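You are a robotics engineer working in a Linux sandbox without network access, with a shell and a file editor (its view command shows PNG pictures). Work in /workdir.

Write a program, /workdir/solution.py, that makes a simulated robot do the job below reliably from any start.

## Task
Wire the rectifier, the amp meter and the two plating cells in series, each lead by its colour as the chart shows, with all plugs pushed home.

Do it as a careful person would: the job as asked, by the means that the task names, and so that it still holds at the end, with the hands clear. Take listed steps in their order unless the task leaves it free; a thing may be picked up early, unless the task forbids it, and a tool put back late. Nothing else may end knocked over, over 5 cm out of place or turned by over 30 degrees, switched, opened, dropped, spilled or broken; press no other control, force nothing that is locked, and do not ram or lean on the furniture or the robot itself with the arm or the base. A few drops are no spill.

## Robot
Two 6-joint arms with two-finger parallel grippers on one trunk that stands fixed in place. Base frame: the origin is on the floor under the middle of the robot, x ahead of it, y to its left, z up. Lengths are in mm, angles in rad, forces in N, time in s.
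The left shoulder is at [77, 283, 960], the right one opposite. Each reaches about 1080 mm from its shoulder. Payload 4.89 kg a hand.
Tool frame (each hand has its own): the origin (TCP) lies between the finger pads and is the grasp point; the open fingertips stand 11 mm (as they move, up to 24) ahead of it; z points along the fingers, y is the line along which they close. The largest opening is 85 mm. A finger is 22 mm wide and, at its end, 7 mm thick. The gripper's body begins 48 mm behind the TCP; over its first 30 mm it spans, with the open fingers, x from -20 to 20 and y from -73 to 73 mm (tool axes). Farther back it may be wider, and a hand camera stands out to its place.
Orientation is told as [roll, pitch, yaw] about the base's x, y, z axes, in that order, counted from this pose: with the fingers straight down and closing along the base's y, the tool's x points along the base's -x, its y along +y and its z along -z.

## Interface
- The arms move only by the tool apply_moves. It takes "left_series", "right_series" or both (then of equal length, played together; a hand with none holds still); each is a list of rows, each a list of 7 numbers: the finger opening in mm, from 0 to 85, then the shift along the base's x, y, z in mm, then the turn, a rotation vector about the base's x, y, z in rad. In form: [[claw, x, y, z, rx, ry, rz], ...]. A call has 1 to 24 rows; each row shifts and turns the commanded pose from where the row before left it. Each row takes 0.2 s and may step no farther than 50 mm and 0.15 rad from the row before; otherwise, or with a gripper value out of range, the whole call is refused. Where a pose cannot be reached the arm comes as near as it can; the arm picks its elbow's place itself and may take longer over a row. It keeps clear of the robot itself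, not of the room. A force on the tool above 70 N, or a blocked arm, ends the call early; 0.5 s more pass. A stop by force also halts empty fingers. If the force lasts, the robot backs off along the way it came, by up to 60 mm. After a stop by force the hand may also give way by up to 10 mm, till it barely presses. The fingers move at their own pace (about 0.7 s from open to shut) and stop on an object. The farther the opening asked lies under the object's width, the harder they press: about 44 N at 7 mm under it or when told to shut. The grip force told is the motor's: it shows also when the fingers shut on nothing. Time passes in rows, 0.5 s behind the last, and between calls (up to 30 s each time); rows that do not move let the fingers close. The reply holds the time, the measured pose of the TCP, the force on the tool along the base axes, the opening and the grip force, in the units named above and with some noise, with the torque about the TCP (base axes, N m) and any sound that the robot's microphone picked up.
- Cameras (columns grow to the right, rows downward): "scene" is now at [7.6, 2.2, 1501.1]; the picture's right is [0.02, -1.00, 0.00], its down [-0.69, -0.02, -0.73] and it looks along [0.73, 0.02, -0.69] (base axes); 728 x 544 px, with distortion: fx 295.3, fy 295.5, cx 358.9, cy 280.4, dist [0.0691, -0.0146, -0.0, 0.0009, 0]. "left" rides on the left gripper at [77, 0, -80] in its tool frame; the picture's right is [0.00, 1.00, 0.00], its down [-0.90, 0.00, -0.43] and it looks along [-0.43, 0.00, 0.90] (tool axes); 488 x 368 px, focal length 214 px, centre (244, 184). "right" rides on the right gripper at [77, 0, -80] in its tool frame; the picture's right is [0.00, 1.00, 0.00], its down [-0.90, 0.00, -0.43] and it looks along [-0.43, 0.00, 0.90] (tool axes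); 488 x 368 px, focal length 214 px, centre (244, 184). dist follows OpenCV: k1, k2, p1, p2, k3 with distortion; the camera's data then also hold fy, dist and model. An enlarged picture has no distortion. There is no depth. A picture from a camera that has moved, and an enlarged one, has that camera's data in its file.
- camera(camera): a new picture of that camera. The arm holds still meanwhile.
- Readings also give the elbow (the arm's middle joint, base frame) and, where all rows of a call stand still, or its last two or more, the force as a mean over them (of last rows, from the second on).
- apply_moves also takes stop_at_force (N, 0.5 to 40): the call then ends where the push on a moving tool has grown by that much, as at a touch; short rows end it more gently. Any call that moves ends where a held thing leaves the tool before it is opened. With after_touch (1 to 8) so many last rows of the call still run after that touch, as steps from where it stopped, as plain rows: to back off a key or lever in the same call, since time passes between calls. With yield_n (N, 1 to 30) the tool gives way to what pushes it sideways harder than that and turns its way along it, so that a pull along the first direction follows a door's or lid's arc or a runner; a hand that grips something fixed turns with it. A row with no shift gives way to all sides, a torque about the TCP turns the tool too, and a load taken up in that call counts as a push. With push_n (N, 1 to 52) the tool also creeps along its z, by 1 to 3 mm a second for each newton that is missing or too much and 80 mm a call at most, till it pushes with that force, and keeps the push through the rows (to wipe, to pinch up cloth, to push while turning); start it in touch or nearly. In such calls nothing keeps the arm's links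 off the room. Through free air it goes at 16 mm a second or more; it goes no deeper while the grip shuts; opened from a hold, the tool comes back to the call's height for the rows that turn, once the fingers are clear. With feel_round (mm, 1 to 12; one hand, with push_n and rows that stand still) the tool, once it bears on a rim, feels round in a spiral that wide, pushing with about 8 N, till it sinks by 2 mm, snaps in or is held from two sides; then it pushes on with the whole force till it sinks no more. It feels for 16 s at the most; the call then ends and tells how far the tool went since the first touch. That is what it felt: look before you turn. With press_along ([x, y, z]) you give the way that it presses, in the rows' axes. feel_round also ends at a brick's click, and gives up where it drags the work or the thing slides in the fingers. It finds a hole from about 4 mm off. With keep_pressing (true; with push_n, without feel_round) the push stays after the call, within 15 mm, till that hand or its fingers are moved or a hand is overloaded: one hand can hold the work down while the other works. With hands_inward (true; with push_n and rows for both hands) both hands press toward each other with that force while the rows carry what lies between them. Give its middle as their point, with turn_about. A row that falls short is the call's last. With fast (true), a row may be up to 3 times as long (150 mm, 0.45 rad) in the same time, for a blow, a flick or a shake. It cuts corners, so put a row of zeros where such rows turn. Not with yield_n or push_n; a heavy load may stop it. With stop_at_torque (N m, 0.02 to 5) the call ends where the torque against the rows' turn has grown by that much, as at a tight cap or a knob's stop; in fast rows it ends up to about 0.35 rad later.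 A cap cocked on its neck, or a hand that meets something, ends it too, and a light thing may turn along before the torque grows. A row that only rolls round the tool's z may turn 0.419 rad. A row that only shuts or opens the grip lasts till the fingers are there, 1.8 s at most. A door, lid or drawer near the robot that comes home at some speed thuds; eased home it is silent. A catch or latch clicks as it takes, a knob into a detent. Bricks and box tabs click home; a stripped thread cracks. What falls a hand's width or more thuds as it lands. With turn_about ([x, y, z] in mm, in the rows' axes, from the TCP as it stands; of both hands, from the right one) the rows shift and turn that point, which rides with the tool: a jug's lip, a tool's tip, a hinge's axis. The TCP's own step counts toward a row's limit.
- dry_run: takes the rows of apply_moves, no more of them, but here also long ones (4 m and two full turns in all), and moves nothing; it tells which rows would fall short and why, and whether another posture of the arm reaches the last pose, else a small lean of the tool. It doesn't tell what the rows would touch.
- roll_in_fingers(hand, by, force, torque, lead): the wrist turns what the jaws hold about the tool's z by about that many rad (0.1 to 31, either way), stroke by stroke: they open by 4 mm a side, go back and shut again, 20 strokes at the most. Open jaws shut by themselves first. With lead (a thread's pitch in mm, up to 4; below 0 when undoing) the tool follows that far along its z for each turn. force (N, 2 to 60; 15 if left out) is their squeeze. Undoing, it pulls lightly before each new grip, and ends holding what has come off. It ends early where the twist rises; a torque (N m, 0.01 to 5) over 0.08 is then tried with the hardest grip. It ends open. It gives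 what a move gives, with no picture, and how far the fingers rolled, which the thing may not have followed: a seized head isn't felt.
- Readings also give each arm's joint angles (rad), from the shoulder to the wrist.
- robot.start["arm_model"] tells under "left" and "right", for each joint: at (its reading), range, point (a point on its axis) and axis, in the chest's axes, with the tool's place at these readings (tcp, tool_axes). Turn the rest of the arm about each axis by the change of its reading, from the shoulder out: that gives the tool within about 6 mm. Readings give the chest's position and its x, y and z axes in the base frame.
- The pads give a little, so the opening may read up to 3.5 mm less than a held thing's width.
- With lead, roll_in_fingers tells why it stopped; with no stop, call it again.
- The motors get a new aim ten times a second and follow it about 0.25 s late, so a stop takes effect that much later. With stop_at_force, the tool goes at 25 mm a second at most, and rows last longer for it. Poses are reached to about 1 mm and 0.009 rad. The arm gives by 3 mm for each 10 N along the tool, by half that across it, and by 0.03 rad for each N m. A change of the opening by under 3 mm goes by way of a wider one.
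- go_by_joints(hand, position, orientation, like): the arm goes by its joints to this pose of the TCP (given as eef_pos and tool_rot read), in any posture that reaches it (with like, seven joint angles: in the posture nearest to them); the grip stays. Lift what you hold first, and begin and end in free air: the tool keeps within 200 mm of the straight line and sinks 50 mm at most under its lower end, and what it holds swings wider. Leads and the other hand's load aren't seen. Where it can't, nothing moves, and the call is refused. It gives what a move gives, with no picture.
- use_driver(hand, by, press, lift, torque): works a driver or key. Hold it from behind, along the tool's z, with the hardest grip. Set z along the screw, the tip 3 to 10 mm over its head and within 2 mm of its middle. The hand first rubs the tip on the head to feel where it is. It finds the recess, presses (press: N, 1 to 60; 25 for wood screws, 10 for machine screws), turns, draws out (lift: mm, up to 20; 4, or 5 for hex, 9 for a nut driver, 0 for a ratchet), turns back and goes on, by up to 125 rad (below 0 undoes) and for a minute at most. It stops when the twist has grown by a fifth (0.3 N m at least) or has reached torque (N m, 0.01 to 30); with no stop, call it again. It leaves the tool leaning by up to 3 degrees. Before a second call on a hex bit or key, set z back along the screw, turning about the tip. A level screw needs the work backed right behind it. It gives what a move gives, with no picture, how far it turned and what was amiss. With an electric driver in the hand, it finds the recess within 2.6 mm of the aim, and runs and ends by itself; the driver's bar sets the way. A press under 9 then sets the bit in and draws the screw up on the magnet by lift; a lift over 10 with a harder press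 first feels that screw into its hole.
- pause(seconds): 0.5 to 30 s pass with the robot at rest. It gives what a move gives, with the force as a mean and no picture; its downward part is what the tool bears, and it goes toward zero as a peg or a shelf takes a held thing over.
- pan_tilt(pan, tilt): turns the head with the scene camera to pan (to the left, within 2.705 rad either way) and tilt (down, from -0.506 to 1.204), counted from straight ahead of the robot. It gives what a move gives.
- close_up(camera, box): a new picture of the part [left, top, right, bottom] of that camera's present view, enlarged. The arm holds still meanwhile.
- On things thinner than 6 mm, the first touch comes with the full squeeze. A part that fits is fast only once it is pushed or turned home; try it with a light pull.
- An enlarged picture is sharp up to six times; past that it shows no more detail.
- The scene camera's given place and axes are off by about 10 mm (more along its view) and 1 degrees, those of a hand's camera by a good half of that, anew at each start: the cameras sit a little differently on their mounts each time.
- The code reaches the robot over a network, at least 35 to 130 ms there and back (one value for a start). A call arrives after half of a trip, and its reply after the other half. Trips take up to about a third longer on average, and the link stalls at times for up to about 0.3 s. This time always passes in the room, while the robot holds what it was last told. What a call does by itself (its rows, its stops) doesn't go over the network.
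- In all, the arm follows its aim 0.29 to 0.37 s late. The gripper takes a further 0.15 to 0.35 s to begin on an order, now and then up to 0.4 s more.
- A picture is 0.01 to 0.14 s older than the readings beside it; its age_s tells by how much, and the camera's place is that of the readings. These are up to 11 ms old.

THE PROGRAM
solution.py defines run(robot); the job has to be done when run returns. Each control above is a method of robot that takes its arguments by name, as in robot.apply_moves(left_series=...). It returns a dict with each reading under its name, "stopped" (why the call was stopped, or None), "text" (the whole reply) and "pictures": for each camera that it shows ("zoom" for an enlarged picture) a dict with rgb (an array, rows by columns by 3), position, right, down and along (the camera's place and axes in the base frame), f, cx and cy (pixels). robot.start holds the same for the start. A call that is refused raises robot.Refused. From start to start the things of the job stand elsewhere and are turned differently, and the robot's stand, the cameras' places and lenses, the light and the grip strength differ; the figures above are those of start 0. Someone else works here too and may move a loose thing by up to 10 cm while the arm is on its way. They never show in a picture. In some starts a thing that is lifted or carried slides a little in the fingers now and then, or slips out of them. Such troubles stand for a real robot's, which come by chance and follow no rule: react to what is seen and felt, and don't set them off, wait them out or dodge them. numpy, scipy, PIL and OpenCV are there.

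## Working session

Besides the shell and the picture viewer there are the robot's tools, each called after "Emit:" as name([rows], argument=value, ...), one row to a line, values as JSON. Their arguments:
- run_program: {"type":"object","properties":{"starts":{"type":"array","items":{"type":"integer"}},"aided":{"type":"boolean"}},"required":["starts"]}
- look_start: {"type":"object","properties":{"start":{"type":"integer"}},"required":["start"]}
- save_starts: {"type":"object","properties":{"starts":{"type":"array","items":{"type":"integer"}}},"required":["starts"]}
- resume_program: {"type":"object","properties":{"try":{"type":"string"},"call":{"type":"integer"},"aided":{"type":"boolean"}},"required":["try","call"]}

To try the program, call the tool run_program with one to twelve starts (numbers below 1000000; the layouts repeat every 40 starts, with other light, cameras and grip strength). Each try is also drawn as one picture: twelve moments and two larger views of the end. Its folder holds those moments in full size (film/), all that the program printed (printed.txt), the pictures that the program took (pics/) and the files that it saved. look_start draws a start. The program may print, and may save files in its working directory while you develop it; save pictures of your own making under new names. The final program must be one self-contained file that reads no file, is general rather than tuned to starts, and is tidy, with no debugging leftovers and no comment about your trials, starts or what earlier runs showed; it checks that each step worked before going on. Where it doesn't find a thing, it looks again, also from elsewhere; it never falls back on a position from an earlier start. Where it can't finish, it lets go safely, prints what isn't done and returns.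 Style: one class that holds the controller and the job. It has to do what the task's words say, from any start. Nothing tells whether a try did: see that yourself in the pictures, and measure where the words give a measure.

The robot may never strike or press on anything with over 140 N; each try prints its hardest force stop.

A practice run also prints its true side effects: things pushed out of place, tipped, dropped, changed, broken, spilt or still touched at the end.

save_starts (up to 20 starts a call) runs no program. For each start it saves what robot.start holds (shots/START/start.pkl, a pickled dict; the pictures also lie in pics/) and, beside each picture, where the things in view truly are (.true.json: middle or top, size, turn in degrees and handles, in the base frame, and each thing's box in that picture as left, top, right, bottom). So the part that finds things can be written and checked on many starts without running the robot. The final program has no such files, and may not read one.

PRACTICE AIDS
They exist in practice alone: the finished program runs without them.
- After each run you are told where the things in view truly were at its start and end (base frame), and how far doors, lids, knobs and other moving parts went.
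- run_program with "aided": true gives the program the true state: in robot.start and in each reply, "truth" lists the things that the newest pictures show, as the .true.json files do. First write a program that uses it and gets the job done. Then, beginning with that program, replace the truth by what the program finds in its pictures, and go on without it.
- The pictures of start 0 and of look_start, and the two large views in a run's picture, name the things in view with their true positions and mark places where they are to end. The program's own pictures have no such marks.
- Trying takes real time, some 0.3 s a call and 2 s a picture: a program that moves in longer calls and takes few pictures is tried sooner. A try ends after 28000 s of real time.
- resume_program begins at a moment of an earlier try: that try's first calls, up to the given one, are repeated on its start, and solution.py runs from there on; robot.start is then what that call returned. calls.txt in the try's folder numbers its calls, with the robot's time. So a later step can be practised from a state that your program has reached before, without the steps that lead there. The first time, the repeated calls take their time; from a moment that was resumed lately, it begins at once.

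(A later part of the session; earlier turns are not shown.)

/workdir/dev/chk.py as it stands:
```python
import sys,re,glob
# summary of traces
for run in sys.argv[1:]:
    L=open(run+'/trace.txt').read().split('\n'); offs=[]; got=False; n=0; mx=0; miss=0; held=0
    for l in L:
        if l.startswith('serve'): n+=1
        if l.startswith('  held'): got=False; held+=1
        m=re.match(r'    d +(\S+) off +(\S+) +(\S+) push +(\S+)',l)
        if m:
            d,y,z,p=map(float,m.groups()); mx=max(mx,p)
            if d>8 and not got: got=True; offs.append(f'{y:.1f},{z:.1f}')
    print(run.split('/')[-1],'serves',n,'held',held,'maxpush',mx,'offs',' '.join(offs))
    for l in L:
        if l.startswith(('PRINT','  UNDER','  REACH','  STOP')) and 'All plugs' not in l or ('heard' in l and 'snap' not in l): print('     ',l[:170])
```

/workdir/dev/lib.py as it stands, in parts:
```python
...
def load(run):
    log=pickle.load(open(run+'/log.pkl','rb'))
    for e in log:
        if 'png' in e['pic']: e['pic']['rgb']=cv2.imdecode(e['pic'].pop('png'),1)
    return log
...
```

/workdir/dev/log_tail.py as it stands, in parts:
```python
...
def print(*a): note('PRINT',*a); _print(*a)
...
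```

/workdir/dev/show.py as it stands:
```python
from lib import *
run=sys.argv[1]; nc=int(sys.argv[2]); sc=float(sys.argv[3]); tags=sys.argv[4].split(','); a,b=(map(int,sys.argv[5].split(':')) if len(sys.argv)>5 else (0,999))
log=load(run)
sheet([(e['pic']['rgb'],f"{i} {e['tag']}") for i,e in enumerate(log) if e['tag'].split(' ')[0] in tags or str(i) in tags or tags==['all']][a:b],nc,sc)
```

```bash
cd /workdir; python dev/chk.py runs/017_*
```

```text
017_start13 serves 8 held 8 maxpush 20.0 offs 0.1,0.5 -0.0,0.2 0.2,-0.3 0.5,-0.1 -0.2,-0.5 0.4,0.8 0.1,1.0 -0.2,0.4
        UNDER -5 aside [0. 0. 0.] call 187 pic 36
        UNDER -8 aside [0. 0. 0.] call 392 pic 64
017_start14 serves 8 held 8 maxpush 16.0 offs -0.1,0.2 0.3,0.0 0.6,0.3 0.7,0.3 1.3,-2.9 -0.1,0.9 0.8,0.6 -0.1,0.5
        UNDER 13 aside [ 10. -17.   0.] call 291 pic 50
017_start15 serves 8 held 8 maxpush 20.7 offs 0.0,0.4 0.0,0.1 0.1,-0.2 0.2,0.0 0.1,1.0 -0.2,1.1 -0.4,0.9 0.2,0.3
017_start16 serves 8 held 8 maxpush 17.3 offs 0.5,-0.0 0.7,-0.0 0.5,0.3 0.7,0.3 0.5,0.3 0.2,0.4 0.6,0.2 0.8,0.4
017_start87 serves 8 held 8 maxpush 19.9 offs 0.4,0.5 -0.3,0.1 -0.1,0.8 0.3,0.5 0.0,0.5 0.2,0.8 0.2,0.6 0.2,0.6
017_start92 serves 8 held 8 maxpush 19.1 offs -0.1,0.1 -0.2,0.5 0.8,0.3 -0.2,0.2 0.3,0.3 0.3,0.0 0.7,-0.2 -0.1,0.5
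```

View /workdir/runs/017_start87/film.png

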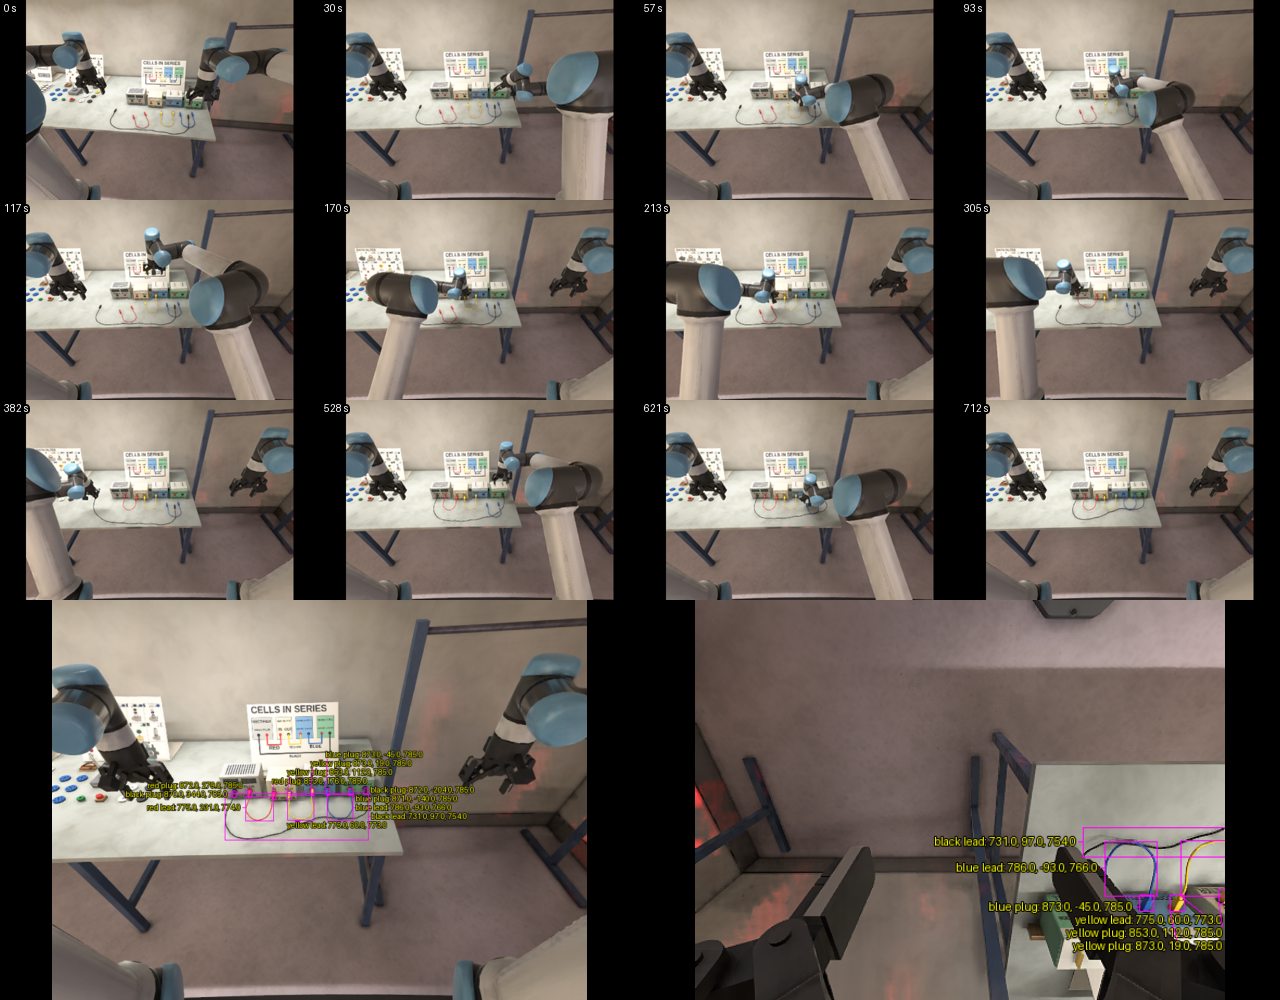

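Emit:
run_program(starts=[17,18,19,121,123,126,128,130,131,132], aided=true)

```text
start 17: the program ran to its end; ended at 796 s after 465 calls; force stops 0; side effects: none; picture: runs/018_start17/film.png
truly, at the start (base frame, mm): red lead middle [615.0, 141.0, 743.0]; red plug middle [714.0, 160.0, 746.0], turned -107.0 degrees; red plug middle [686.0, 69.0, 746.0], turned -107.0 degrees; yellow lead middle [568.0, -43.0, 743.0]; yellow plug middle [659.0, 3.0, 746.0], turned -91.0 degrees; yellow plug middle [656.0, -93.0, 746.0], turned -91.0 degrees; blue lead middle [592.0, -257.0, 743.0]; blue plug middle [652.0, -175.0, 746.0], turned -64.0 degrees; blue plug middle [694.0, -260.0, 746.0], turned -64.0 degrees; black lead middle [519.0, -46.0, 742.0]; black plug middle [681.0, 245.0, 746.0], turned -93.0 degrees; black plug middle [648.0, -354.0, 746.0], turned -93.0 degrees; copper cell middle [809.0, -115.0, 801.0], turned -86.0 degrees; nickel cell middle [835.0, -280.0, 801.0], turned -90.0 degrees; rectifier middle [833.0, 222.0, 799.0], turned -90.0 degrees
truly, at the end (base frame, mm): red lead middle [685.0, 133.0, 774.0]; red plug middle [771.0, 190.0, 785.0], turned -90.0 degrees; red plug middle [773.0, 77.0, 785.0], turned -90.0 degrees; yellow lead middle [685.0, -35.0, 774.0]; yellow plug middle [773.0, 13.0, 785.0], turned -90.0 degrees; yellow plug middle [773.0, -81.0, 785.0], turned -89.0 degrees; blue lead middle [685.0, -196.0, 773.0]; blue plug middle [773.0, -144.0, 785.0], turned -90.0 degrees; blue plug middle [773.0, -248.0, 785.0], turned -90.0 degrees; black lead middle [605.0, -35.0, 752.0]; black plug middle [771.0, 254.0, 785.0], turned -90.0 degrees; black plug middle [773.0, -312.0, 785.0], turned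 -90.0 degrees; nickel cell middle [835.0, -280.0, 801.0], turned -90.0 degrees; rectifier middle [833.0, 222.0, 799.0], turned -90.0 degrees; carbon pad middle [790.0, 645.0, 744.0], turned -90.0 degrees
All plugs are home.

start 18: the program ran to its end; ended at 844 s after 514 calls; force stops 0; side effects: none; picture: runs/018_start18/film.png
truly, at the start (base frame, mm): red lead middle [687.0, 193.0, 745.0]; red plug middle [786.0, 216.0, 746.0], turned -105.0 degrees; red plug middle [761.0, 124.0, 746.0], turned -105.0 degrees; yellow lead middle [696.0, -68.0, 744.0]; yellow plug middle [744.0, 22.0, 746.0], turned -55.0 degrees; yellow plug middle [797.0, -57.0, 746.0], turned -57.0 degrees; blue lead middle [654.0, -191.0, 744.0]; blue plug middle [755.0, -185.0, 746.0], turned -114.0 degrees; blue plug middle [716.0, -272.0, 746.0], turned -113.0 degrees; black lead middle [717.0, 62.0, 743.0]; black plug middle [905.0, 338.0, 746.0], turned -98.0 degrees; black plug middle [817.0, -256.0, 746.0], turned -99.0 degrees; nickel cell middle [928.0, -282.0, 801.0], turned -89.0 degrees; copper cell middle [918.0, -110.0, 801.0], turned -84.0 degrees
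truly, at the end (base frame, mm): red lead middle [782.0, 133.0, 774.0]; red plug middle [866.0, 190.0, 785.0], turned -92.0 degrees; red plug middle [873.0, 77.0, 785.0], turned -90.0 degrees; yellow lead middle [780.0, -39.0, 765.0]; yellow plug middle [873.0, 13.0, 785.0], turned -90.0 degrees; yellow plug middle [857.0, -84.0, 785.0], turned -84.0 degrees; blue lead middle [778.0, -198.0, 770.0]; blue plug middle [863.0, -147.0, 785.0], turned -85.0 degrees; blue plug middle [867.0, -251.0, 785.0], turned -89.0 degrees; black lead middle [738.0, 10.0, 753.0]; black plug middle [867.0, 255.0, 785.0], turned -92.0 degrees; black plug middle [869.0, -316.0, 785.0], turned -88.0 degrees
All plugs are home.

start 19: the program ran to its end; ended at 1187 s after 656 calls; force stops 0; side effects: none; picture: runs/018_start19/film.png
truly, at the start (base frame, mm): red lead middle [608.0, 143.0, 745.0]; red plug middle [669.0, 225.0, 746.0], turned -65.0 degrees; red plug middle [708.0, 138.0, 746.0], turned -64.0 degrees; yellow lead middle [595.0, 46.0, 744.0]; yellow plug middle [689.0, 75.0, 747.0], turned -106.0 degrees; yellow plug middle [677.0, -17.0, 746.0], turned -98.0 degrees; blue lead middle [572.0, -172.0, 743.0]; blue plug middle [649.0, -106.0, 746.0], turned -77.0 degrees; blue plug middle [670.0, -199.0, 746.0], turned -77.0 degrees; black lead middle [481.0, 42.0, 672.0]; black plug middle [566.0, 351.0, 748.0], turned -64.0 degrees; black plug middle [634.0, -228.0, 748.0], turned -102.0 degrees; rectifier middle [835.0, 265.0, 799.0], turned -90.0 degrees; nickel cell middle [812.0, -224.0, 801.0], turned -93.0 degrees; copper cell middle [826.0, -67.0, 801.0], turned -87.0 degrees
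truly, at the end (base frame, mm): red lead middle [684.0, 183.0, 778.0]; red plug middle [773.0, 233.0, 785.0], turned -90.0 degrees; red plug middle [770.0, 136.0, 785.0], turned -97.0 degrees; yellow lead middle [683.0, 22.0, 763.0]; yellow plug middle [763.0, 73.0, 785.0], turned -98.0 degrees; yellow plug middle [766.0, -40.0, 785.0], turned -86.0 degrees; blue lead middle [674.0, -141.0, 773.0]; blue plug middle [771.0, -104.0, 785.0], turned -86.0 degrees; blue plug middle [754.0, -188.0, 785.0], turned -94.0 degrees; black lead middle [589.0, 17.0, 755.0]; black plug middle [773.0, 297.0, 785.0], turned -90.0 degrees; black plug middle [750.0, -252.0, 785.0], turned -83.0 degrees; rectifier middle [835.0, 265.0, 799.0], turned -90.0 degrees; nickel cell middle [814.0, -224.0, 801.0], turned -94.0 degrees
yellow lead at the amp meter: the fingers met something over the plug
yellow lead at the amp meter: the yellow plug has moved
yellow lead at the amp meter: the yellow plug has moved
yellow lead at the amp meter: the plug sits askew in the fingers
yellow lead at the amp meter: the yellow plug has moved
yellow lead at the amp meter: the plug sits askew in the fingers
All plugs are home.

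start 121: the program ran to its end; ended at 806 s after 505 calls; force stops 0; side effects: none; picture: runs/018_start121/film.png
truly, at the start (base frame, mm): red lead middle [731.0, 200.0, 743.0]; red plug middle [812.0, 259.0, 746.0], turned -84.0 degrees; red plug middle [827.0, 165.0, 746.0], turned -82.0 degrees; yellow lead middle [620.0, -38.0, 746.0]; yellow plug middle [712.0, 7.0, 746.0], turned -92.0 degrees; yellow plug middle [707.0, -89.0, 746.0], turned -92.0 degrees; blue lead middle [673.0, -258.0, 743.0]; blue plug middle [747.0, -188.0, 746.0], turned -74.0 degrees; blue plug middle [772.0, -280.0, 746.0], turned -74.0 degrees; black lead middle [643.0, -87.0, 743.0]; black plug middle [803.0, 206.0, 746.0], turned -91.0 degrees; black plug middle [774.0, -393.0, 746.0], turned -93.0 degrees; nickel cell middle [915.0, -319.0, 801.0], turned -95.0 degrees; copper cell middle [934.0, -159.0, 801.0], turned -89.0 degrees
truly, at the end (base frame, mm): red lead middle [779.0, 69.0, 767.0]; red plug middle [868.0, 130.0, 785.0], turned -86.0 degrees; red plug middle [862.0, 18.0, 785.0], turned -82.0 degrees; yellow lead middle [783.0, -92.0, 773.0]; yellow plug middle [870.0, -45.0, 785.0], turned -82.0 degrees; yellow plug middle [873.0, -126.0, 785.0], turned -89.0 degrees; blue lead middle [780.0, -233.0, 773.0]; blue plug middle [873.0, -190.0, 785.0], turned -90.0 degrees; blue plug middle [864.0, -285.0, 785.0], turned -92.0 degrees; black lead middle [688.0, -85.0, 752.0]; black plug middle [864.0, 193.0, 785.0], turned -86.0 degrees; black plug middle [861.0, -349.0, 785.0], turned -92.0 degrees
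All plugs are home.

start 123: the program ran to its end; ended at 795 s after 468 calls; force stops 0; side effects: none; picture: runs/018_start123/film.png
truly, at the start (base frame, mm): red lead middle [569.0, 114.0, 743.0]; red plug middle [666.0, 144.0, 746.0], turned -101.0 degrees; red plug middle [648.0, 51.0, 746.0], turned -101.0 degrees; yellow lead middle [586.0, -109.0, 743.0]; yellow plug middle [648.0, -34.0, 746.0], turned -72.0 degrees; yellow plug middle [693.0, -125.0, 746.0], turned -73.0 degrees; blue lead middle [567.0, -101.0, 746.0]; blue plug middle [669.0, -76.0, 746.0], turned -100.0 degrees; blue plug middle [640.0, -165.0, 746.0], turned -102.0 degrees; black lead middle [465.0, -60.0, 642.0]; black plug middle [559.0, 223.0, 747.0], turned -63.0 degrees; black plug middle [574.0, -333.0, 747.0], turned -113.0 degrees; nickel cell middle [807.0, -340.0, 801.0], turned -94.0 degrees; copper cell middle [825.0, -164.0, 801.0], turned -91.0 degrees; rectifier middle [816.0, 173.0, 799.0], turned -85.0 degrees; amp meter middle [832.0, 6.0, 794.0], turned -88.0 degrees
truly, at the end (base frame, mm): red lead middle [677.0, 79.0, 774.0]; red plug middle [757.0, 135.0, 785.0], turned -85.0 degrees; red plug middle [772.0, 38.0, 785.0], turned -89.0 degrees; yellow lead middle [682.0, -75.0, 774.0]; yellow plug middle [773.0, -26.0, 785.0], turned -90.0 degrees; yellow plug middle [768.0, -130.0, 785.0], turned -92.0 degrees; blue lead middle [682.0, -251.0, 772.0]; blue plug middle [765.0, -193.0, 785.0], turned -92.0 degrees; blue plug middle [773.0, -308.0, 785.0], turned -90.0 degrees; black lead middle [596.0, -106.0, 755.0]; black plug middle [751.0, 199.0, 785.0], turned -85.0 degrees; black plug middle [773.0, -372.0, 785.0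], turned -128.0 degrees; nickel cell middle [835.0, -340.0, 801.0], turned -90.0 degrees; carbon pad middle [790.0, 595.0, 744.0], turned -90.0 degrees
All plugs are home.

start 126: the program ran to its end; ended at 805 s after 471 calls; force stops 0; side effects: none; picture: runs/018_start126/film.png
truly, at the start (base frame, mm): red lead middle [610.0, 212.0, 743.0]; red plug middle [694.0, 268.0, 746.0], turned -84.0 degrees; red plug middle [704.0, 173.0, 746.0], turned -84.0 degrees; yellow lead middle [536.0, 63.0, 743.0]; yellow plug middle [631.0, 99.0, 746.0], turned -97.0 degrees; yellow plug middle [619.0, 4.0, 746.0], turned -97.0 degrees; blue lead middle [618.0, -193.0, 743.0]; blue plug middle [719.0, -184.0, 746.0], turned -113.0 degrees; blue plug middle [682.0, -272.0, 746.0], turned -113.0 degrees; black lead middle [491.0, -67.0, 688.0]; black plug middle [625.0, 222.0, 748.0], turned -76.0 degrees; black plug middle [621.0, -363.0, 748.0], turned -108.0 degrees; nickel cell middle [809.0, -318.0, 801.0], turned -94.0 degrees; copper cell middle [830.0, -162.0, 801.0], turned -92.0 degrees; rectifier middle [826.0, 175.0, 799.0], turned -85.0 degrees
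truly, at the end (base frame, mm): red lead middle [677.0, 79.0, 769.0]; red plug middle [767.0, 138.0, 785.0], turned -85.0 degrees; red plug middle [759.0, 28.0, 785.0], turned -84.0 degrees; yellow lead middle [681.0, -86.0, 773.0]; yellow plug middle [767.0, -35.0, 785.0], turned -84.0 degrees; yellow plug middle [772.0, -128.0, 785.0], turned -91.0 degrees; blue lead middle [683.0, -239.0, 773.0]; blue plug middle [771.0, -192.0, 785.0], turned -92.0 degrees; blue plug middle [772.0, -288.0, 785.0], turned -90.0 degrees; black lead middle [596.0, -92.0, 754.0]; black plug middle [762.0, 202.0, 785.0], turned -86.0 degrees; black plug middle [773.0, -351.0, 785.0], turned -91.0 degrees; nickel cell middle [835.0, -320.0, 801.0], turned -90.0 degrees; carbon pad middle [790.0, 595.0, 744.0], turned -90.0 degrees
All plugs are home.

start 128: the program ran to its end; ended at 812 s after 489 calls; force stops 0; side effects: none; picture: runs/018_start128/film.png
truly, at the start (base frame, mm): red lead middle [598.0, 195.0, 743.0]; red plug middle [668.0, 268.0, 746.0], turned -72.0 degrees; red plug middle [697.0, 177.0, 746.0], turned -72.0 degrees; yellow lead middle [538.0, 102.0, 743.0]; yellow plug middle [609.0, 175.0, 746.0], turned -72.0 degrees; yellow plug middle [638.0, 84.0, 746.0], turned -72.0 degrees; blue lead middle [582.0, -145.0, 743.0]; blue plug middle [642.0, -64.0, 746.0], turned -64.0 degrees; blue plug middle [683.0, -149.0, 746.0], turned -64.0 degrees; black lead middle [513.0, 86.0, 741.0]; black plug middle [638.0, 395.0, 746.0], turned -86.0 degrees; black plug middle [680.0, -203.0, 746.0], turned -86.0 degrees; rectifier middle [835.0, 315.0, 799.0], turned -90.0 degrees; nickel cell middle [817.0, -196.0, 801.0], turned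 -106.0 degrees; copper cell middle [835.0, -13.0, 801.0], turned -90.0 degrees
truly, at the end (base frame, mm): red lead middle [687.0, 228.0, 768.0]; red plug middle [773.0, 283.0, 785.0], turned -90.0 degrees; red plug middle [773.0, 174.0, 785.0], turned -90.0 degrees; yellow lead middle [685.0, 65.0, 774.0]; yellow plug middle [773.0, 111.0, 785.0], turned -91.0 degrees; yellow plug middle [773.0, 19.0, 785.0], turned -90.0 degrees; blue lead middle [683.0, -89.0, 773.0]; blue plug middle [773.0, -45.0, 785.0], turned -90.0 degrees; blue plug middle [768.0, -152.0, 785.0], turned -104.0 degrees; black lead middle [588.0, 83.0, 752.0]; black plug middle [773.0, 347.0, 785.0], turned -90.0 degrees; black plug middle [753.0, -214.0, 785.0], turned -104.0 degrees; rectifier middle [835.0, 315.0, 799.0], turned -90.0 degrees; nickel cell middle [821.0, -198.0, 801.0], turned -104.0 degrees
All plugs are home.

start 130: the program ran to its end; ended at 782 s after 448 calls; force stops 0; side effects: none; picture: runs/018_start130/film.png
truly, at the start (base frame, mm): red lead middle [579.0, 261.0, 743.0]; red plug middle [680.0, 272.0, 746.0], turned -112.0 degrees; red plug middle [645.0, 184.0, 746.0], turned -112.0 degrees; yellow lead middle [541.0, -2.0, 743.0]; yellow plug middle [599.0, 81.0, 746.0], turned -63.0 degrees; yellow plug middle [642.0, -5.0, 746.0], turned -63.0 degrees; blue lead middle [624.0, -243.0, 743.0]; blue plug middle [672.0, -155.0, 746.0], turned -56.0 degrees; blue plug middle [726.0, -233.0, 746.0], turned -56.0 degrees; black lead middle [486.0, 71.0, 679.0]; black plug middle [626.0, 352.0, 748.0], turned -75.0 degrees; black plug middle [601.0, -224.0, 748.0], turned -110.0 degrees; nickel cell middle [825.0, -231.0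, 801.0], turned -90.0 degrees; copper cell middle [831.0, -69.0, 801.0], turned -91.0 degrees
truly, at the end (base frame, mm): red lead middle [678.0, 177.0, 774.0]; red plug middle [757.0, 237.0, 785.0], turned -93.0 degrees; red plug middle [773.0, 121.0, 785.0], turned -90.0 degrees; yellow lead middle [685.0, 10.0, 773.0]; yellow plug middle [773.0, 58.0, 785.0], turned -91.0 degrees; yellow plug middle [773.0, -37.0, 785.0], turned -90.0 degrees; blue lead middle [683.0, -148.0, 767.0]; blue plug middle [773.0, -101.0, 785.0], turned -90.0 degrees; blue plug middle [765.0, -199.0, 785.0], turned -90.0 degrees; black lead middle [598.0, 38.0, 754.0]; black plug middle [760.0, 301.0, 785.0], turned -96.0 degrees; black plug middle [765.0, -263.0, 785.0], turned -90.0 degrees; rectifier middle [820.0, 266.0, 799.0], turned -93.0 degrees; nickel cell middle [827.0, -231.0, 801.0], turned -90.0 degrees
All plugs are home.

start 131: the program ran to its end; ended at 743 s after 456 calls; force stops 0; side effects: none; picture: runs/018_start131/film.png
truly, at the start (base frame, mm): red lead middle [624.0, 128.0, 743.0]; red plug middle [721.0, 157.0, 746.0], turned -101.0 degrees; red plug middle [702.0, 64.0, 746.0], turned -101.0 degrees; yellow lead middle [611.0, 10.0, 743.0]; yellow plug middle [713.0, 9.0, 746.0], turned -119.0 degrees; yellow plug middle [667.0, -75.0, 746.0], turned -119.0 degrees; blue lead middle [631.0, -260.0, 743.0]; blue plug middle [724.0, -220.0, 746.0], turned -94.0 degrees; blue plug middle [716.0, -315.0, 746.0], turned -95.0 degrees; black lead middle [560.0, 3.0, 735.0]; black plug middle [641.0, 327.0, 746.0], turned -79.0 degrees; black plug middle [764.0, -260.0, 746.0], turned -78.0 degrees
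truly, at the end (base frame, mm): red lead middle [728.0, 82.0, 771.0]; red plug middle [821.0, 137.0, 785.0], turned -88.0 degrees; red plug middle [808.0, 29.0, 785.0], turned -80.0 degrees; yellow lead middle [731.0, -86.0, 773.0]; yellow plug middle [818.0, -34.0, 785.0], turned -81.0 degrees; yellow plug middle [822.0, -123.0, 785.0], turned -89.0 degrees; blue lead middle [726.0, -229.0, 773.0]; blue plug middle [823.0, -187.0, 785.0], turned -89.0 degrees; blue plug middle [805.0, -282.0, 785.0], turned -91.0 degrees; black lead middle [645.0, -74.0, 752.0]; black plug middle [819.0, 201.0, 785.0], turned -88.0 degrees; black plug middle [804.0, -346.0, 785.0], turned -91.0 degrees; nickel cell middle [866.0, -315.0, 801.0], turned -91.0 degrees
All plugs are home.

start 132: the program ran to its end; ended at 766 s after 446 calls; force stops 0; side effects: none; picture: runs/018_start132/film.png
truly, at the start (base frame, mm): red lead middle [681.0, 47.0, 743.0]; red plug middle [739.0, 130.0, 746.0], turned -63.0 degrees; red plug middle [782.0, 46.0, 746.0], turned -63.0 degrees; yellow lead middle [617.0, -126.0, 746.0]; yellow plug middle [673.0, -41.0, 746.0], turned -61.0 degrees; yellow plug middle [718.0, -125.0, 746.0], turned -62.0 degrees; blue lead middle [716.0, -237.0, 743.0]; blue plug middle [817.0, -237.0, 746.0], turned -118.0 degrees; blue plug middle [773.0, -321.0, 746.0], turned -118.0 degrees; black lead middle [628.0, -99.0, 742.0]; black plug middle [750.0, 212.0, 746.0], turned -85.0 degrees; black plug middle [798.0, -386.0, 746.0], turned -85.0 degrees
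truly, at the end (base frame, mm): red lead middle [770.0, 24.0, 774.0]; red plug middle [852.0, 87.0, 785.0], turned -85.0 degrees; red plug middle [862.0, -22.0, 785.0], turned -83.0 degrees; yellow lead middle [780.0, -141.0, 773.0]; yellow plug middle [871.0, -85.0, 785.0], turned -83.0 degrees; yellow plug middle [866.0, -186.0, 785.0], turned -86.0 degrees; blue lead middle [784.0, -301.0, 774.0]; blue plug middle [871.0, -250.0, 785.0], turned -85.0 degrees; blue plug middle [873.0, -348.0, 785.0], turned -90.0 degrees; black lead middle [698.0, -124.0, 752.0]; black plug middle [846.0, 151.0, 785.0], turned -86.0 degrees; black plug middle [873.0, -412.0, 785.0], turned -90.0 degrees
All plugs are home.
```

```bash
cd /workdir; python dev/chk.py runs/018_*
```

```text
018_start121 serves 8 held 8 maxpush 20.8 offs 0.5,0.6 0.5,0.5 0.0,-0.5 0.0,-0.3 0.3,0.1 0.0,0.4 0.1,-0.0 -0.3,0.6
        UNDER 14 aside [ 0. 30.  0.] call 210 pic 36
        UNDER 2 aside [5. 9. 0.] call 439 pic 65
018_start123 serves 8 held 8 maxpush 19.3 offs 0.5,-0.4 0.1,-0.5 0.5,0.5 0.3,-0.5 0.5,0.6 0.5,0.7 0.5,0.0 -0.0,-0.9
018_start126 serves 8 held 8 maxpush 17.4 offs -0.3,1.0 0.5,0.6 0.2,0.3 0.6,-0.1 0.6,-0.1 0.7,0.1 0.2,0.2 0.8,0.4
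        UNDER 21 aside [20.  0.  0.] call 405 pic 64
018_start128 serves 8 held 8 maxpush 21.3 offs 0.1,0.3 -0.1,0.4 0.3,-0.3 0.2,0.1 -0.1,-0.1 0.2,0.2 0.4,-0.4 0.4,-0.2
        UNDER 22 aside [26. 15.  0.] call 418 pic 64
018_start130 serves 8 held 8 maxpush 17.7 offs -0.4,0.1 0.1,0.4 -0.0,0.1 0.2,0.5 -0.0,-0.3 0.3,-0.3 -0.5,0.3 -0.0,0.5
        UNDER 24 aside [ 26. -15.   0.] call 382 pic 64
018_start131 serves 8 held 8 maxpush 19.1 offs 0.4,-0.1 0.3,-0.1 0.1,0.2 0.3,0.1 0.4,0.3 0.7,0.3 0.1,0.5 0.1,0.3
        UNDER 2 aside [9. 5. 0.] call 338 pic 57
018_start132 serves 8 held 8 maxpush 16.7 offs 0.3,0.2 0.3,0.2 -0.4,0.8 -0.3,0.7 0.3,0.4 0.0,0.1 0.5,0.1 0.6,0.1
        REACH 432 ['play', 'move', 'travel'] row 2 (row 2: the arm is stretched; short by 4.0 mm and 0.017 rad)
018_start17 serves 8 held 8 maxpush 19.5 offs -0.1,0.1 0.1,-0.1 0.6,0.1 0.5,0.2 0.1,0.3 0.4,0.0 0.1,-0.1 0.4,0.4
018_start18 serves 9 held 8 maxpush 17.4 offs 0.4,-0.1 -0.1,-0.8 -0.1,-0.3 -0.6,-0.3 -0.2,-0.1 -0.4,0.5 -0.0,0.7 -0.1,1.0
      PRINT search
        UNDER 28 aside [ -0. -30.   0.] call 444 pic 73
018_start19 serves 14 held 11 maxpush 16.5 offs 0.2,-0.5 0.0,-0.1 0.0,0.5 0.3,0.8 -0.1,0.3 -0.1,0.6 0.5,0.2 0.4,1.2
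        STOP call 279 ['play', 'play', 'move', '<genexpr>', 'reach_in'] stopped in row 2 (left hand): the force on the tool changed by as much as was asked; the c
      PRINT yellow lead at the amp meter: the fingers met something over the plug
        STOP call 280 ['play', 'play', 'move', 'withdraw', 'rise'] stopped in row 1 (left hand): the force on the tool changed by as much as was asked; the c
      PRINT search
        UNDER 6 aside [ 5. -9.  0.] call 400 pic 74
      PRINT yellow lead at the amp meter: the yellow plug has moved
      PRINT search
        UNDER 8 aside [ -0. -10.   0.] call 427 pic 83
      PRINT yellow lead at the amp meter: the yellow plug has moved
      PRINT search
        UNDER 6 aside [ 5. -9.  0.] call 454 pic 92
      PRINT yellow lead at the amp meter: the plug sits askew in the fingers
      PRINT search
        UNDER 3 aside [ 5. -9.  0.] call 495 pic 103
      PRINT yellow lead at the amp meter: the yellow plug has moved
      PRINT search
        UNDER 2 aside [ 9. -5.  0.] call 522 pic 112
      PRINT yellow lead at the amp meter: the plug sits askew in the fingers
      PRINT search
        UNDER -2 aside [0. 0. 0.] call 580 pic 125
```

```bash
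cd /workdir; grep -v '^    d ' runs/018_start19/trace.txt | cut -c1-220
```

```text
survey pic 13 [('red', 0.89), ('red', 0.87), ('yel', 0.88), ('yel', 0.86), ('blu', 0.85), ('blu', 0.85), ('bla', 0.86), ('bla', 0.84)] seated 0
serve ('amp meter', 1) red call 32 pic 14 (array([706., 137., 746.]), array([25.,  0., -3.]), {'opening': 28.0, 'fit': True, 'way': 0, 'cost': 0.0}, 1)
  reach way 0 open 28.0 score 0.89 overhang -999
  held red gap 12.1 at [-0.73  0.92 24.83] ang [-0.   1.3 -2.2] q 0.90
  call 64 heard: snap
  seated red gap -0.4
survey pic 20 [('red', 0.88), ('yel', 0.89), ('yel', 0.76), ('blu', 0.84), ('blu', 0.84), ('bla', 0.9), ('bla', 0.86)] seated 1
serve ('rectifier', -1) red call 80 pic 21 (array([666., 225., 746.]), array([20.,  0.,  2.]), {'opening': 28.0, 'fit': True, 'way': 0, 'cost': 0.0}, -37)
  reach way 0 open 28.0 score 0.89 overhang -999
  held red gap 12.1 at [-1.94  0.97 23.52] ang [-0.2  1.3 -2.8] q 0.89
  call 110 heard: snap
  seated red gap -0.3
survey pic 27 [('yel', 0.86), ('yel', 0.83), ('blu', 0.85), ('blu', 0.84), ('bla', 0.89), ('bla', 0.87)] seated 2
serve ('nickel cell', 1) blue call 127 pic 28 (array([ 666., -198.,  746.]), array([14.,  0., -1.]), {'opening': 28.0, 'fit': True, 'way': 0, 'cost': 0.0}, 2)
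  reach way 0 open 28.0 score 0.87 overhang -307
  held blue gap 12.0 at [-0.88 -0.1  22.69] ang [ 0.5  1.3 -0.9] q 0.84
  call 158 heard: snap
  seated blue gap 0.0
survey pic 34 [('yel', 0.86), ('yel', 0.82), ('blu', 0.85), ('bla', 0.86), ('bla', 0.83)] seated 3
serve ('copper cell', -1) blue call 175 pic 35 (array([673., -76., 746.]), array([31.,  0., -6.]), {'opening': 28.0, 'fit': True, 'way': 0, 'cost': 0.0}, -38)
  reach way 0 open 28.0 score 0.9 overhang -175
  held blue gap 11.9 at [-0.81  0.16 23.4 ] ang [ 0.5  1.5 -1.5] q 0.86
  call 209 heard: snap
  seated blue gap 0.2
survey pic 41 [('yel', 0.86), ('yel', 0.83), ('bla', 0.87), ('bla', 0.85)] seated 4
serve ('copper cell', 1) yellow call 224 pic 42 (array([656.,  23., 748.]), array([-45.,   0.,  39.]), {'opening': 28.0, 'fit': True, 'way': 0, 'cost': 0.0}, 3)
  reach way 0 open 28.0 score 0.91 overhang -80
  held yellow gap 11.9 at [-1.32 -0.12 24.11] ang [ 0.1  5.7 -2.4] q 0.90
  call 255 heard: snap
  seated yellow gap -0.3
  seated blue gap 0.3
survey pic 48 [('yel', 0.75), ('bla', 0.86), ('bla', 0.82)] seated 5
serve ('amp meter', -1) yellow call 272 pic 49 (array([734., 135., 746.]), array([17.,  0., -8.]), {'opening': 28.0, 'fit': True, 'way': 3, 'cost': np.float64(10.815797063291468)}, -28)
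  reach way 2 open 28.0 score 0.57 overhang 29
  STOP call 279 ['play', 'play', 'move', '<genexpr>', 'reach_in'] stopped in row 2 (left hand): the force on the tool changed by as much as was asked; the c
PRINT yellow lead at the amp meter: the fingers met something over the plug
  STOP call 280 ['play', 'play', 'move', 'withdraw', 'rise'] stopped in row 1 (left hand): the force on the tool changed by as much as was asked; the c
  seated red gap 0.1
survey pic 53 [('bla', 0.86), ('bla', 0.84)] seated 5
serve ('nickel cell', -1) black call 290 pic 54 (array([ 627., -225.,  748.]), array([-10.,   0., -37.]), {'opening': 28.0, 'fit': True, 'way': 0, 'cost': 0.0}, 6)
  reach way 0 open 28.0 score 0.86 overhang -27
  held black gap 12.2 at [-0.27  0.34 22.26] ang [ 0.4  0.  -2. ] q 0.85
  call 319 heard: snap
  seated blue gap 0.0
  seated black gap -0.0
survey pic 61 [('bla', 0.79)] seated 6
serve ('rectifier', 1) black call 338 pic 62 (array([560., 354., 748.]), array([31.,  0., 14.]), {'opening': 28.0, 'fit': True, 'way': 0, 'cost': 0.0}, 8)
  reach way 0 open 28.0 score 0.85 overhang -126
  held black gap 12.1 at [-0.22  0.98 23.16] ang [-0.1  3.  -0.9] q 0.90
  call 369 heard: snap
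  seated black gap -0.1
  seated red gap -0.4
survey pic 69 [] seated 7
PRINT search
  seated red gap 0.1
serve ('amp meter', -1) yellow call 392 pic 73 (array([675., 133., 748.]), array([ 34.,  -0., -10.]), {'opening': 28.0, 'fit': True, 'way': 0, 'cost': 0.0}, -26)
  reach way 0 open 28.0 score 0.68 overhang 6
  UNDER 6 aside [ 5. -9.  0.] call 400 pic 74
PRINT yellow lead at the amp meter: the yellow plug has moved
  seated red gap 0.1
survey pic 78 [] seated 7
PRINT search
  seated red gap 0.1
serve ('amp meter', -1) yellow call 419 pic 82 (array([674., 134., 747.]), array([32., -0., -5.]), {'opening': 28.0, 'fit': True, 'way': 1, 'cost': 3.0}, -11)
  reach way 1 open 28.0 score 0.64 overhang 8
  UNDER 8 aside [ -0. -10.   0.] call 427 pic 83
PRINT yellow lead at the amp meter: the yellow plug has moved
  seated red gap 0.1
survey pic 87 [] seated 7
PRINT search
  seated red gap 0.2
serve ('amp meter', -1) yellow call 446 pic 91 (array([677., 136., 747.]), array([32., -0., -5.]), {'opening': 28.0, 'fit': True, 'way': 4, 'cost': 3.5999999999999996}, 2)
  reach way 4 open 28.0 score 0.62 overhang 6
  UNDER 6 aside [ 5. -9.  0.] call 454 pic 92
  held yellow gap 12.0 at [-7.6   0.46 24.99] ang [  2.4 -15.1   0.6] q 0.87
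PRINT yellow lead at the amp meter: the plug sits askew in the fingers
  seated red gap 0.2
survey pic 98 [] seated 7
PRINT search
  seated red gap 0.3
serve ('amp meter', -1) yellow call 487 pic 102 (array([680., 128., 748.]), array([34., -0., -9.]), {'opening': 28.0, 'fit': True, 'way': 0, 'cost': 0.0}, 10)
  reach way 0 open 28.0 score 0.67 overhang 3
  UNDER 3 aside [ 5. -9.  0.] call 495 pic 103
PRINT yellow lead at the amp meter: the yellow plug has moved
  seated red gap 0.4
survey pic 107 [] seated 7
PRINT search
  seated red gap 0.3
serve ('amp meter', -1) yellow call 514 pic 111 (array([679., 130., 747.]), array([28., -0., -8.]), {'opening': 28.0, 'fit': True, 'way': 1, 'cost': 3.0}, 25)
  reach way 1 open 28.0 score 0.64 overhang 2
  UNDER 2 aside [ 9. -5.  0.] call 522 pic 112
  held yellow gap 11.9 at [-7.57  1.39 18.81] ang [ -0.6 -12.3   0.4] q 0.73
  held yellow gap 11.9 at [-10.61   1.19  20.02] ang [ -1.2 -19.    1. ] q 0.84
PRINT yellow lead at the amp meter: the plug sits askew in the fingers
  seated red gap 0.4
survey pic 120 [] seated 7
PRINT search
  seated red gap 0.4
serve ('amp meter', -1) yellow call 572 pic 124 (array([689., 125., 748.]), array([24., -0., -6.]), {'opening': 28.0, 'fit': True, 'way': 0, 'cost': 0.0}, 34)
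  reach way 0 open 28.0 score 0.66 overhang -2
  UNDER -2 aside [0. 0. 0.] call 580 pic 125
  held yellow gap 12.0 at [-1.48  1.44 19.93] ang [  0.4 -13.1   0. ] q 0.89
  call 619 heard: snap
  seated red gap 0.5
  seated yellow gap -0.1
  seated black gap 0.0
  seated red gap -0.2
  seated red gap 0.4
  seated yellow gap -2.1
  seated yellow gap -0.2
  seated blue gap 0.4
  seated blue gap 0.1
  seated black gap 0.1
PRINT All plugs are home.
```

```bash
cd /workdir/dev; python show.py ../runs/018_start19 3 0.9 13,41,43,48,49,50,53,72,73,74,91,92
```

```text
(no output)
```

View /workdir/dev/g.png

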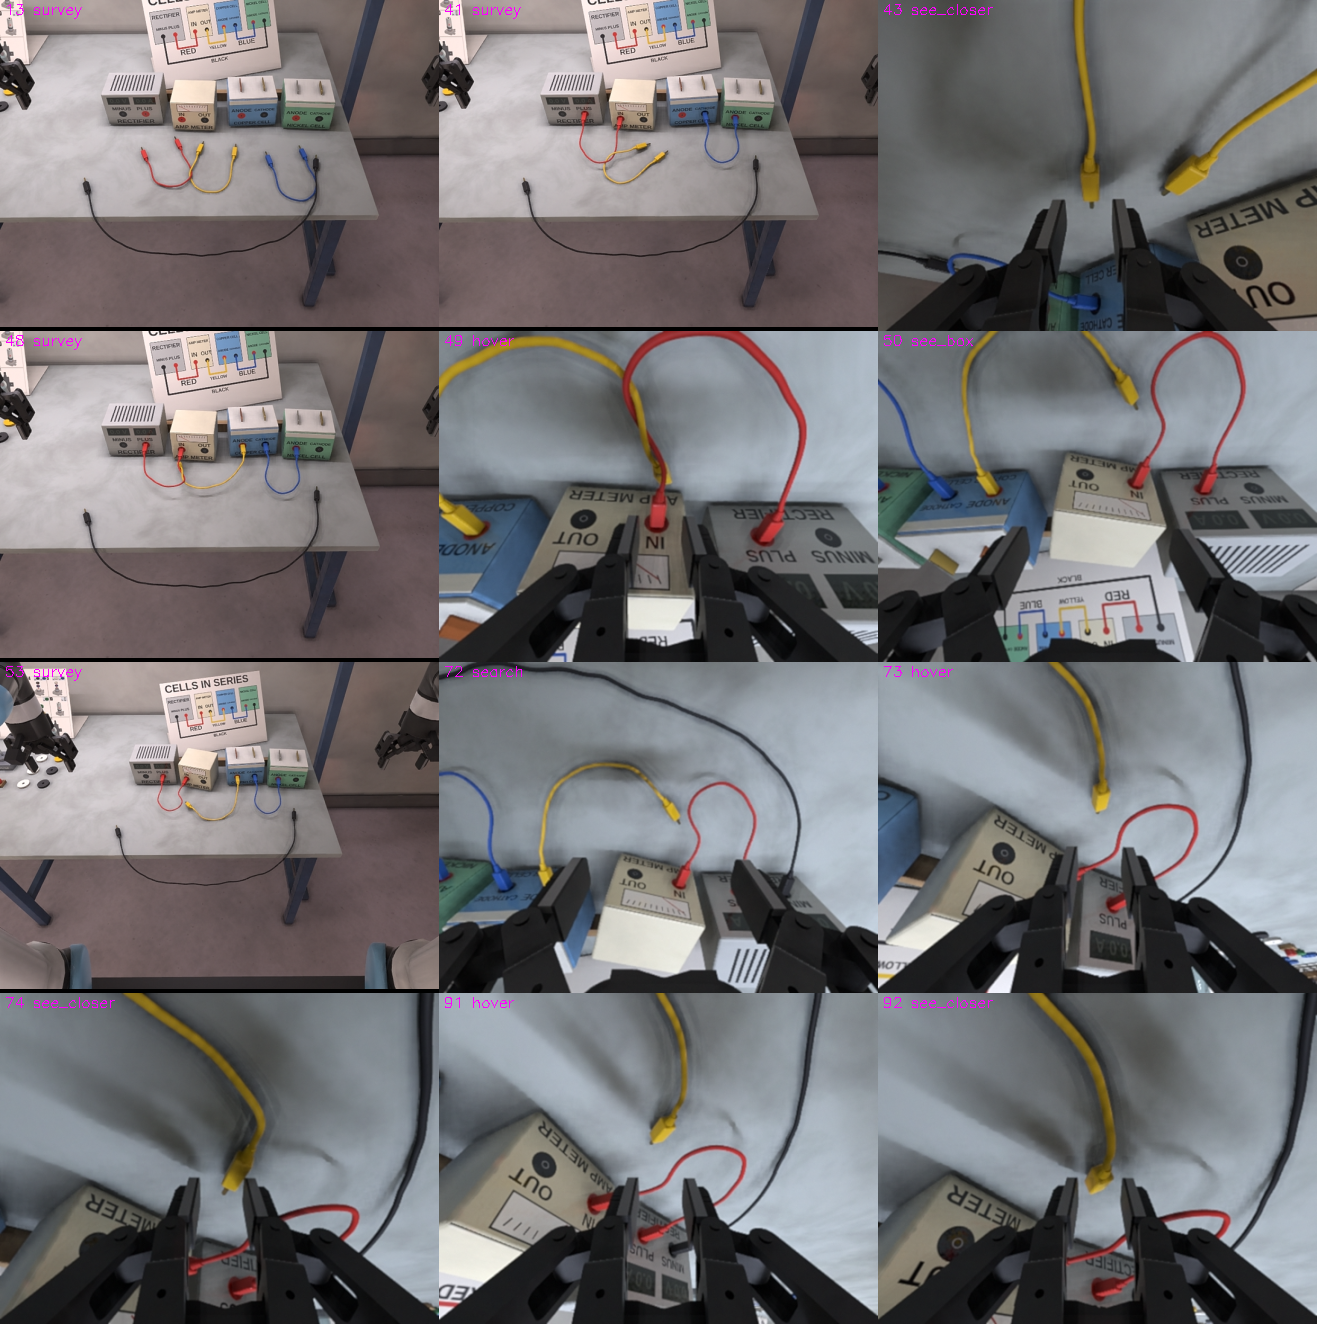

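```bash
cd /workdir/dev; cat > x.py <<'E'
from lib import *
log=load('../runs/018_start19')
for i in (13,20,27,41,42,48,49,50,51,53,72,73,74,82,83,91,92,102,103,111,112,124,125):
    e=log[i]; T=e['st']['truth']
    f=e['faces']['amp meter']
    print(i,e['tag'],e['n'],[(t['name'][:3],t['centre'],t['yaw'],t.get('tilt')) for t in T if t['name'] in('yellow plug','amp meter') and t['centre'][2]!=785],f['middle'].round(),round(np.degrees(f['yaw'])))
print({t['name'] for e in log for t in e['st']['truth']})
E
python x.py; sed -n 270,292p ../runs/018_start19/calls.txt | cut -c1-260; ls ../runs/018_start19
```

```text
13 survey 32 [('yel', [689.0, 75.0, 747.0], -106.0, 86), ('yel', [677.0, -17.0, 746.0], -98.0, 90)] [760.  97. 786.] -3
20 survey 80 [('yel', [700.0, 46.0, 750.0], -149.0, 74), ('yel', [672.0, -6.0, 746.0], -117.0, 90)] [762. 100. 786.] -4
27 survey 127 [('yel', [693.0, 70.0, 751.0], -154.0, 75), ('yel', [660.0, 19.0, 746.0], -135.0, 90)] [762. 100. 786.] -4
41 survey 224 [('yel', [693.0, 70.0, 751.0], -154.0, 75), ('yel', [660.0, 19.0, 746.0], -135.0, 90)] [762. 100. 786.] -4
42 hover 228 [('yel', [693.0, 70.0, 751.0], -154.0, 75), ('yel', [660.0, 19.0, 746.0], -135.0, 90), ('amp', [812.0, 95.0, 794.0], -94.0, 0)] [762. 100. 786.] -4
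48 survey 272 [('yel', [733.0, 136.0, 757.0], -75.0, 56)] [762. 100. 786.] -4
49 hover 275 [('yel', [733.0, 136.0, 757.0], -75.0, 56), ('amp', [812.0, 95.0, 794.0], -94.0, 0)] [762. 100. 786.] -4
50 see_box 285 [('yel', [675.0, 133.0, 752.0], -49.0, 67), ('amp', [811.0, 101.0, 794.0], -106.0, 0)] [762. 100. 786.] -4
51 inspect 287 [('yel', [675.0, 133.0, 752.0], -49.0, 67), ('amp', [811.0, 101.0, 794.0], -106.0, 0)] [763. 115. 786.] -15
53 survey 290 [('yel', [675.0, 133.0, 752.0], -49.0, 67)] [763. 115. 786.] -15
72 search 392 [('yel', [675.0, 133.0, 752.0], -49.0, 67), ('amp', [811.0, 101.0, 794.0], -106.0, 0)] [763. 116. 786.] -15
73 hover 395 [('yel', [675.0, 133.0, 752.0], -49.0, 67), ('amp', [811.0, 101.0, 794.0], -106.0, 0)] [763. 116. 786.] -15
74 see_closer 401 [('yel', [668.0, 140.0, 748.0], -57.0, 86), ('amp', [811.0, 101.0, 794.0], -106.0, 0)] [763. 116. 786.] -15
82 hover 422 [('yel', [674.0, 134.0, 752.0], -50.0, 67), ('amp', [811.0, 101.0, 794.0], -106.0, 0)] [763. 115. 786.] -15
83 see_closer 428 [('yel', [671.0, 142.0, 748.0], -58.0, 86), ('amp', [811.0, 101.0, 794.0], -106.0, 0)] [763. 115. 786.] -15
91 hover 449 [('yel', [677.0, 136.0, 752.0], -50.0, 67), ('amp', [811.0, 101.0, 794.0], -106.0, 0)] [763. 116. 786.] -15
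92 see_closer 455 [('yel', [676.0, 136.0, 752.0], -50.0, 67), ('amp', [811.0, 101.0, 794.0], -106.0, 0)] [763. 116. 786.] -15
102 hover 490 [('yel', [680.0, 129.0, 752.0], -53.0, 68), ('amp', [811.0, 101.0, 794.0], -106.0, 0)] [763. 115. 786.] -15
103 see_closer 496 [('yel', [673.0, 136.0, 748.0], -64.0, 87), ('amp', [811.0, 101.0, 794.0], -106.0, 0)] [763. 115. 786.] -15
111 hover 517 [('yel', [679.0, 130.0, 752.0], -55.0, 67), ('amp', [811.0, 101.0, 794.0], -106.0, 0)] [763. 115. 786.] -15
112 see_closer 523 [('yel', [679.0, 131.0, 752.0], -56.0, 67), ('amp', [811.0, 101.0, 794.0], -106.0, 0)] [763. 115. 786.] -15
124 hover 575 [('yel', [688.0, 125.0, 752.0], -61.0, 68), ('amp', [811.0, 101.0, 794.0], -105.0, 0)] [763. 115. 786.] -15
125 see_closer 581 [('yel', [689.0, 125.0, 752.0], -62.0, 67), ('amp', [811.0, 101.0, 794.0], -105.0, 0)] [763. 115. 786.] -15
{'black lead', 'nickel cell', 'yellow plug', 'amp meter', 'red plug', 'blue lead', 'blue plug', 'carbon pad', 'wiring chart', 'black plug', 'rectifier', 'copper cell', 'red lead', 'yellow lead'}
270 486.2 s close_up
271 489.7 s apply_moves
272 489.9 s close_up
273 495.4 s apply_moves
274 499.6 s apply_moves
275 499.7 s camera
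276 501.8 s apply_moves
277 504.1 s apply_moves
278 507.2 s apply_moves
279 509.3 s apply_moves
280 510.9 s apply_moves
281 512.6 s apply_moves
282 523.5 s apply_moves
283 525.3 s apply_moves
284 526.6 s apply_moves
285 526.7 s camera
286 528.7 s apply_moves
287 528.8 s close_up
288 531.9 s apply_moves
289 532.1 s close_up
290 534.3 s close_up
291 539.4 s apply_moves
292 543.4 s apply_moves
calls.txt
film
film.png
log.pkl
pics
printed.txt
solution.py
trace.txt
```

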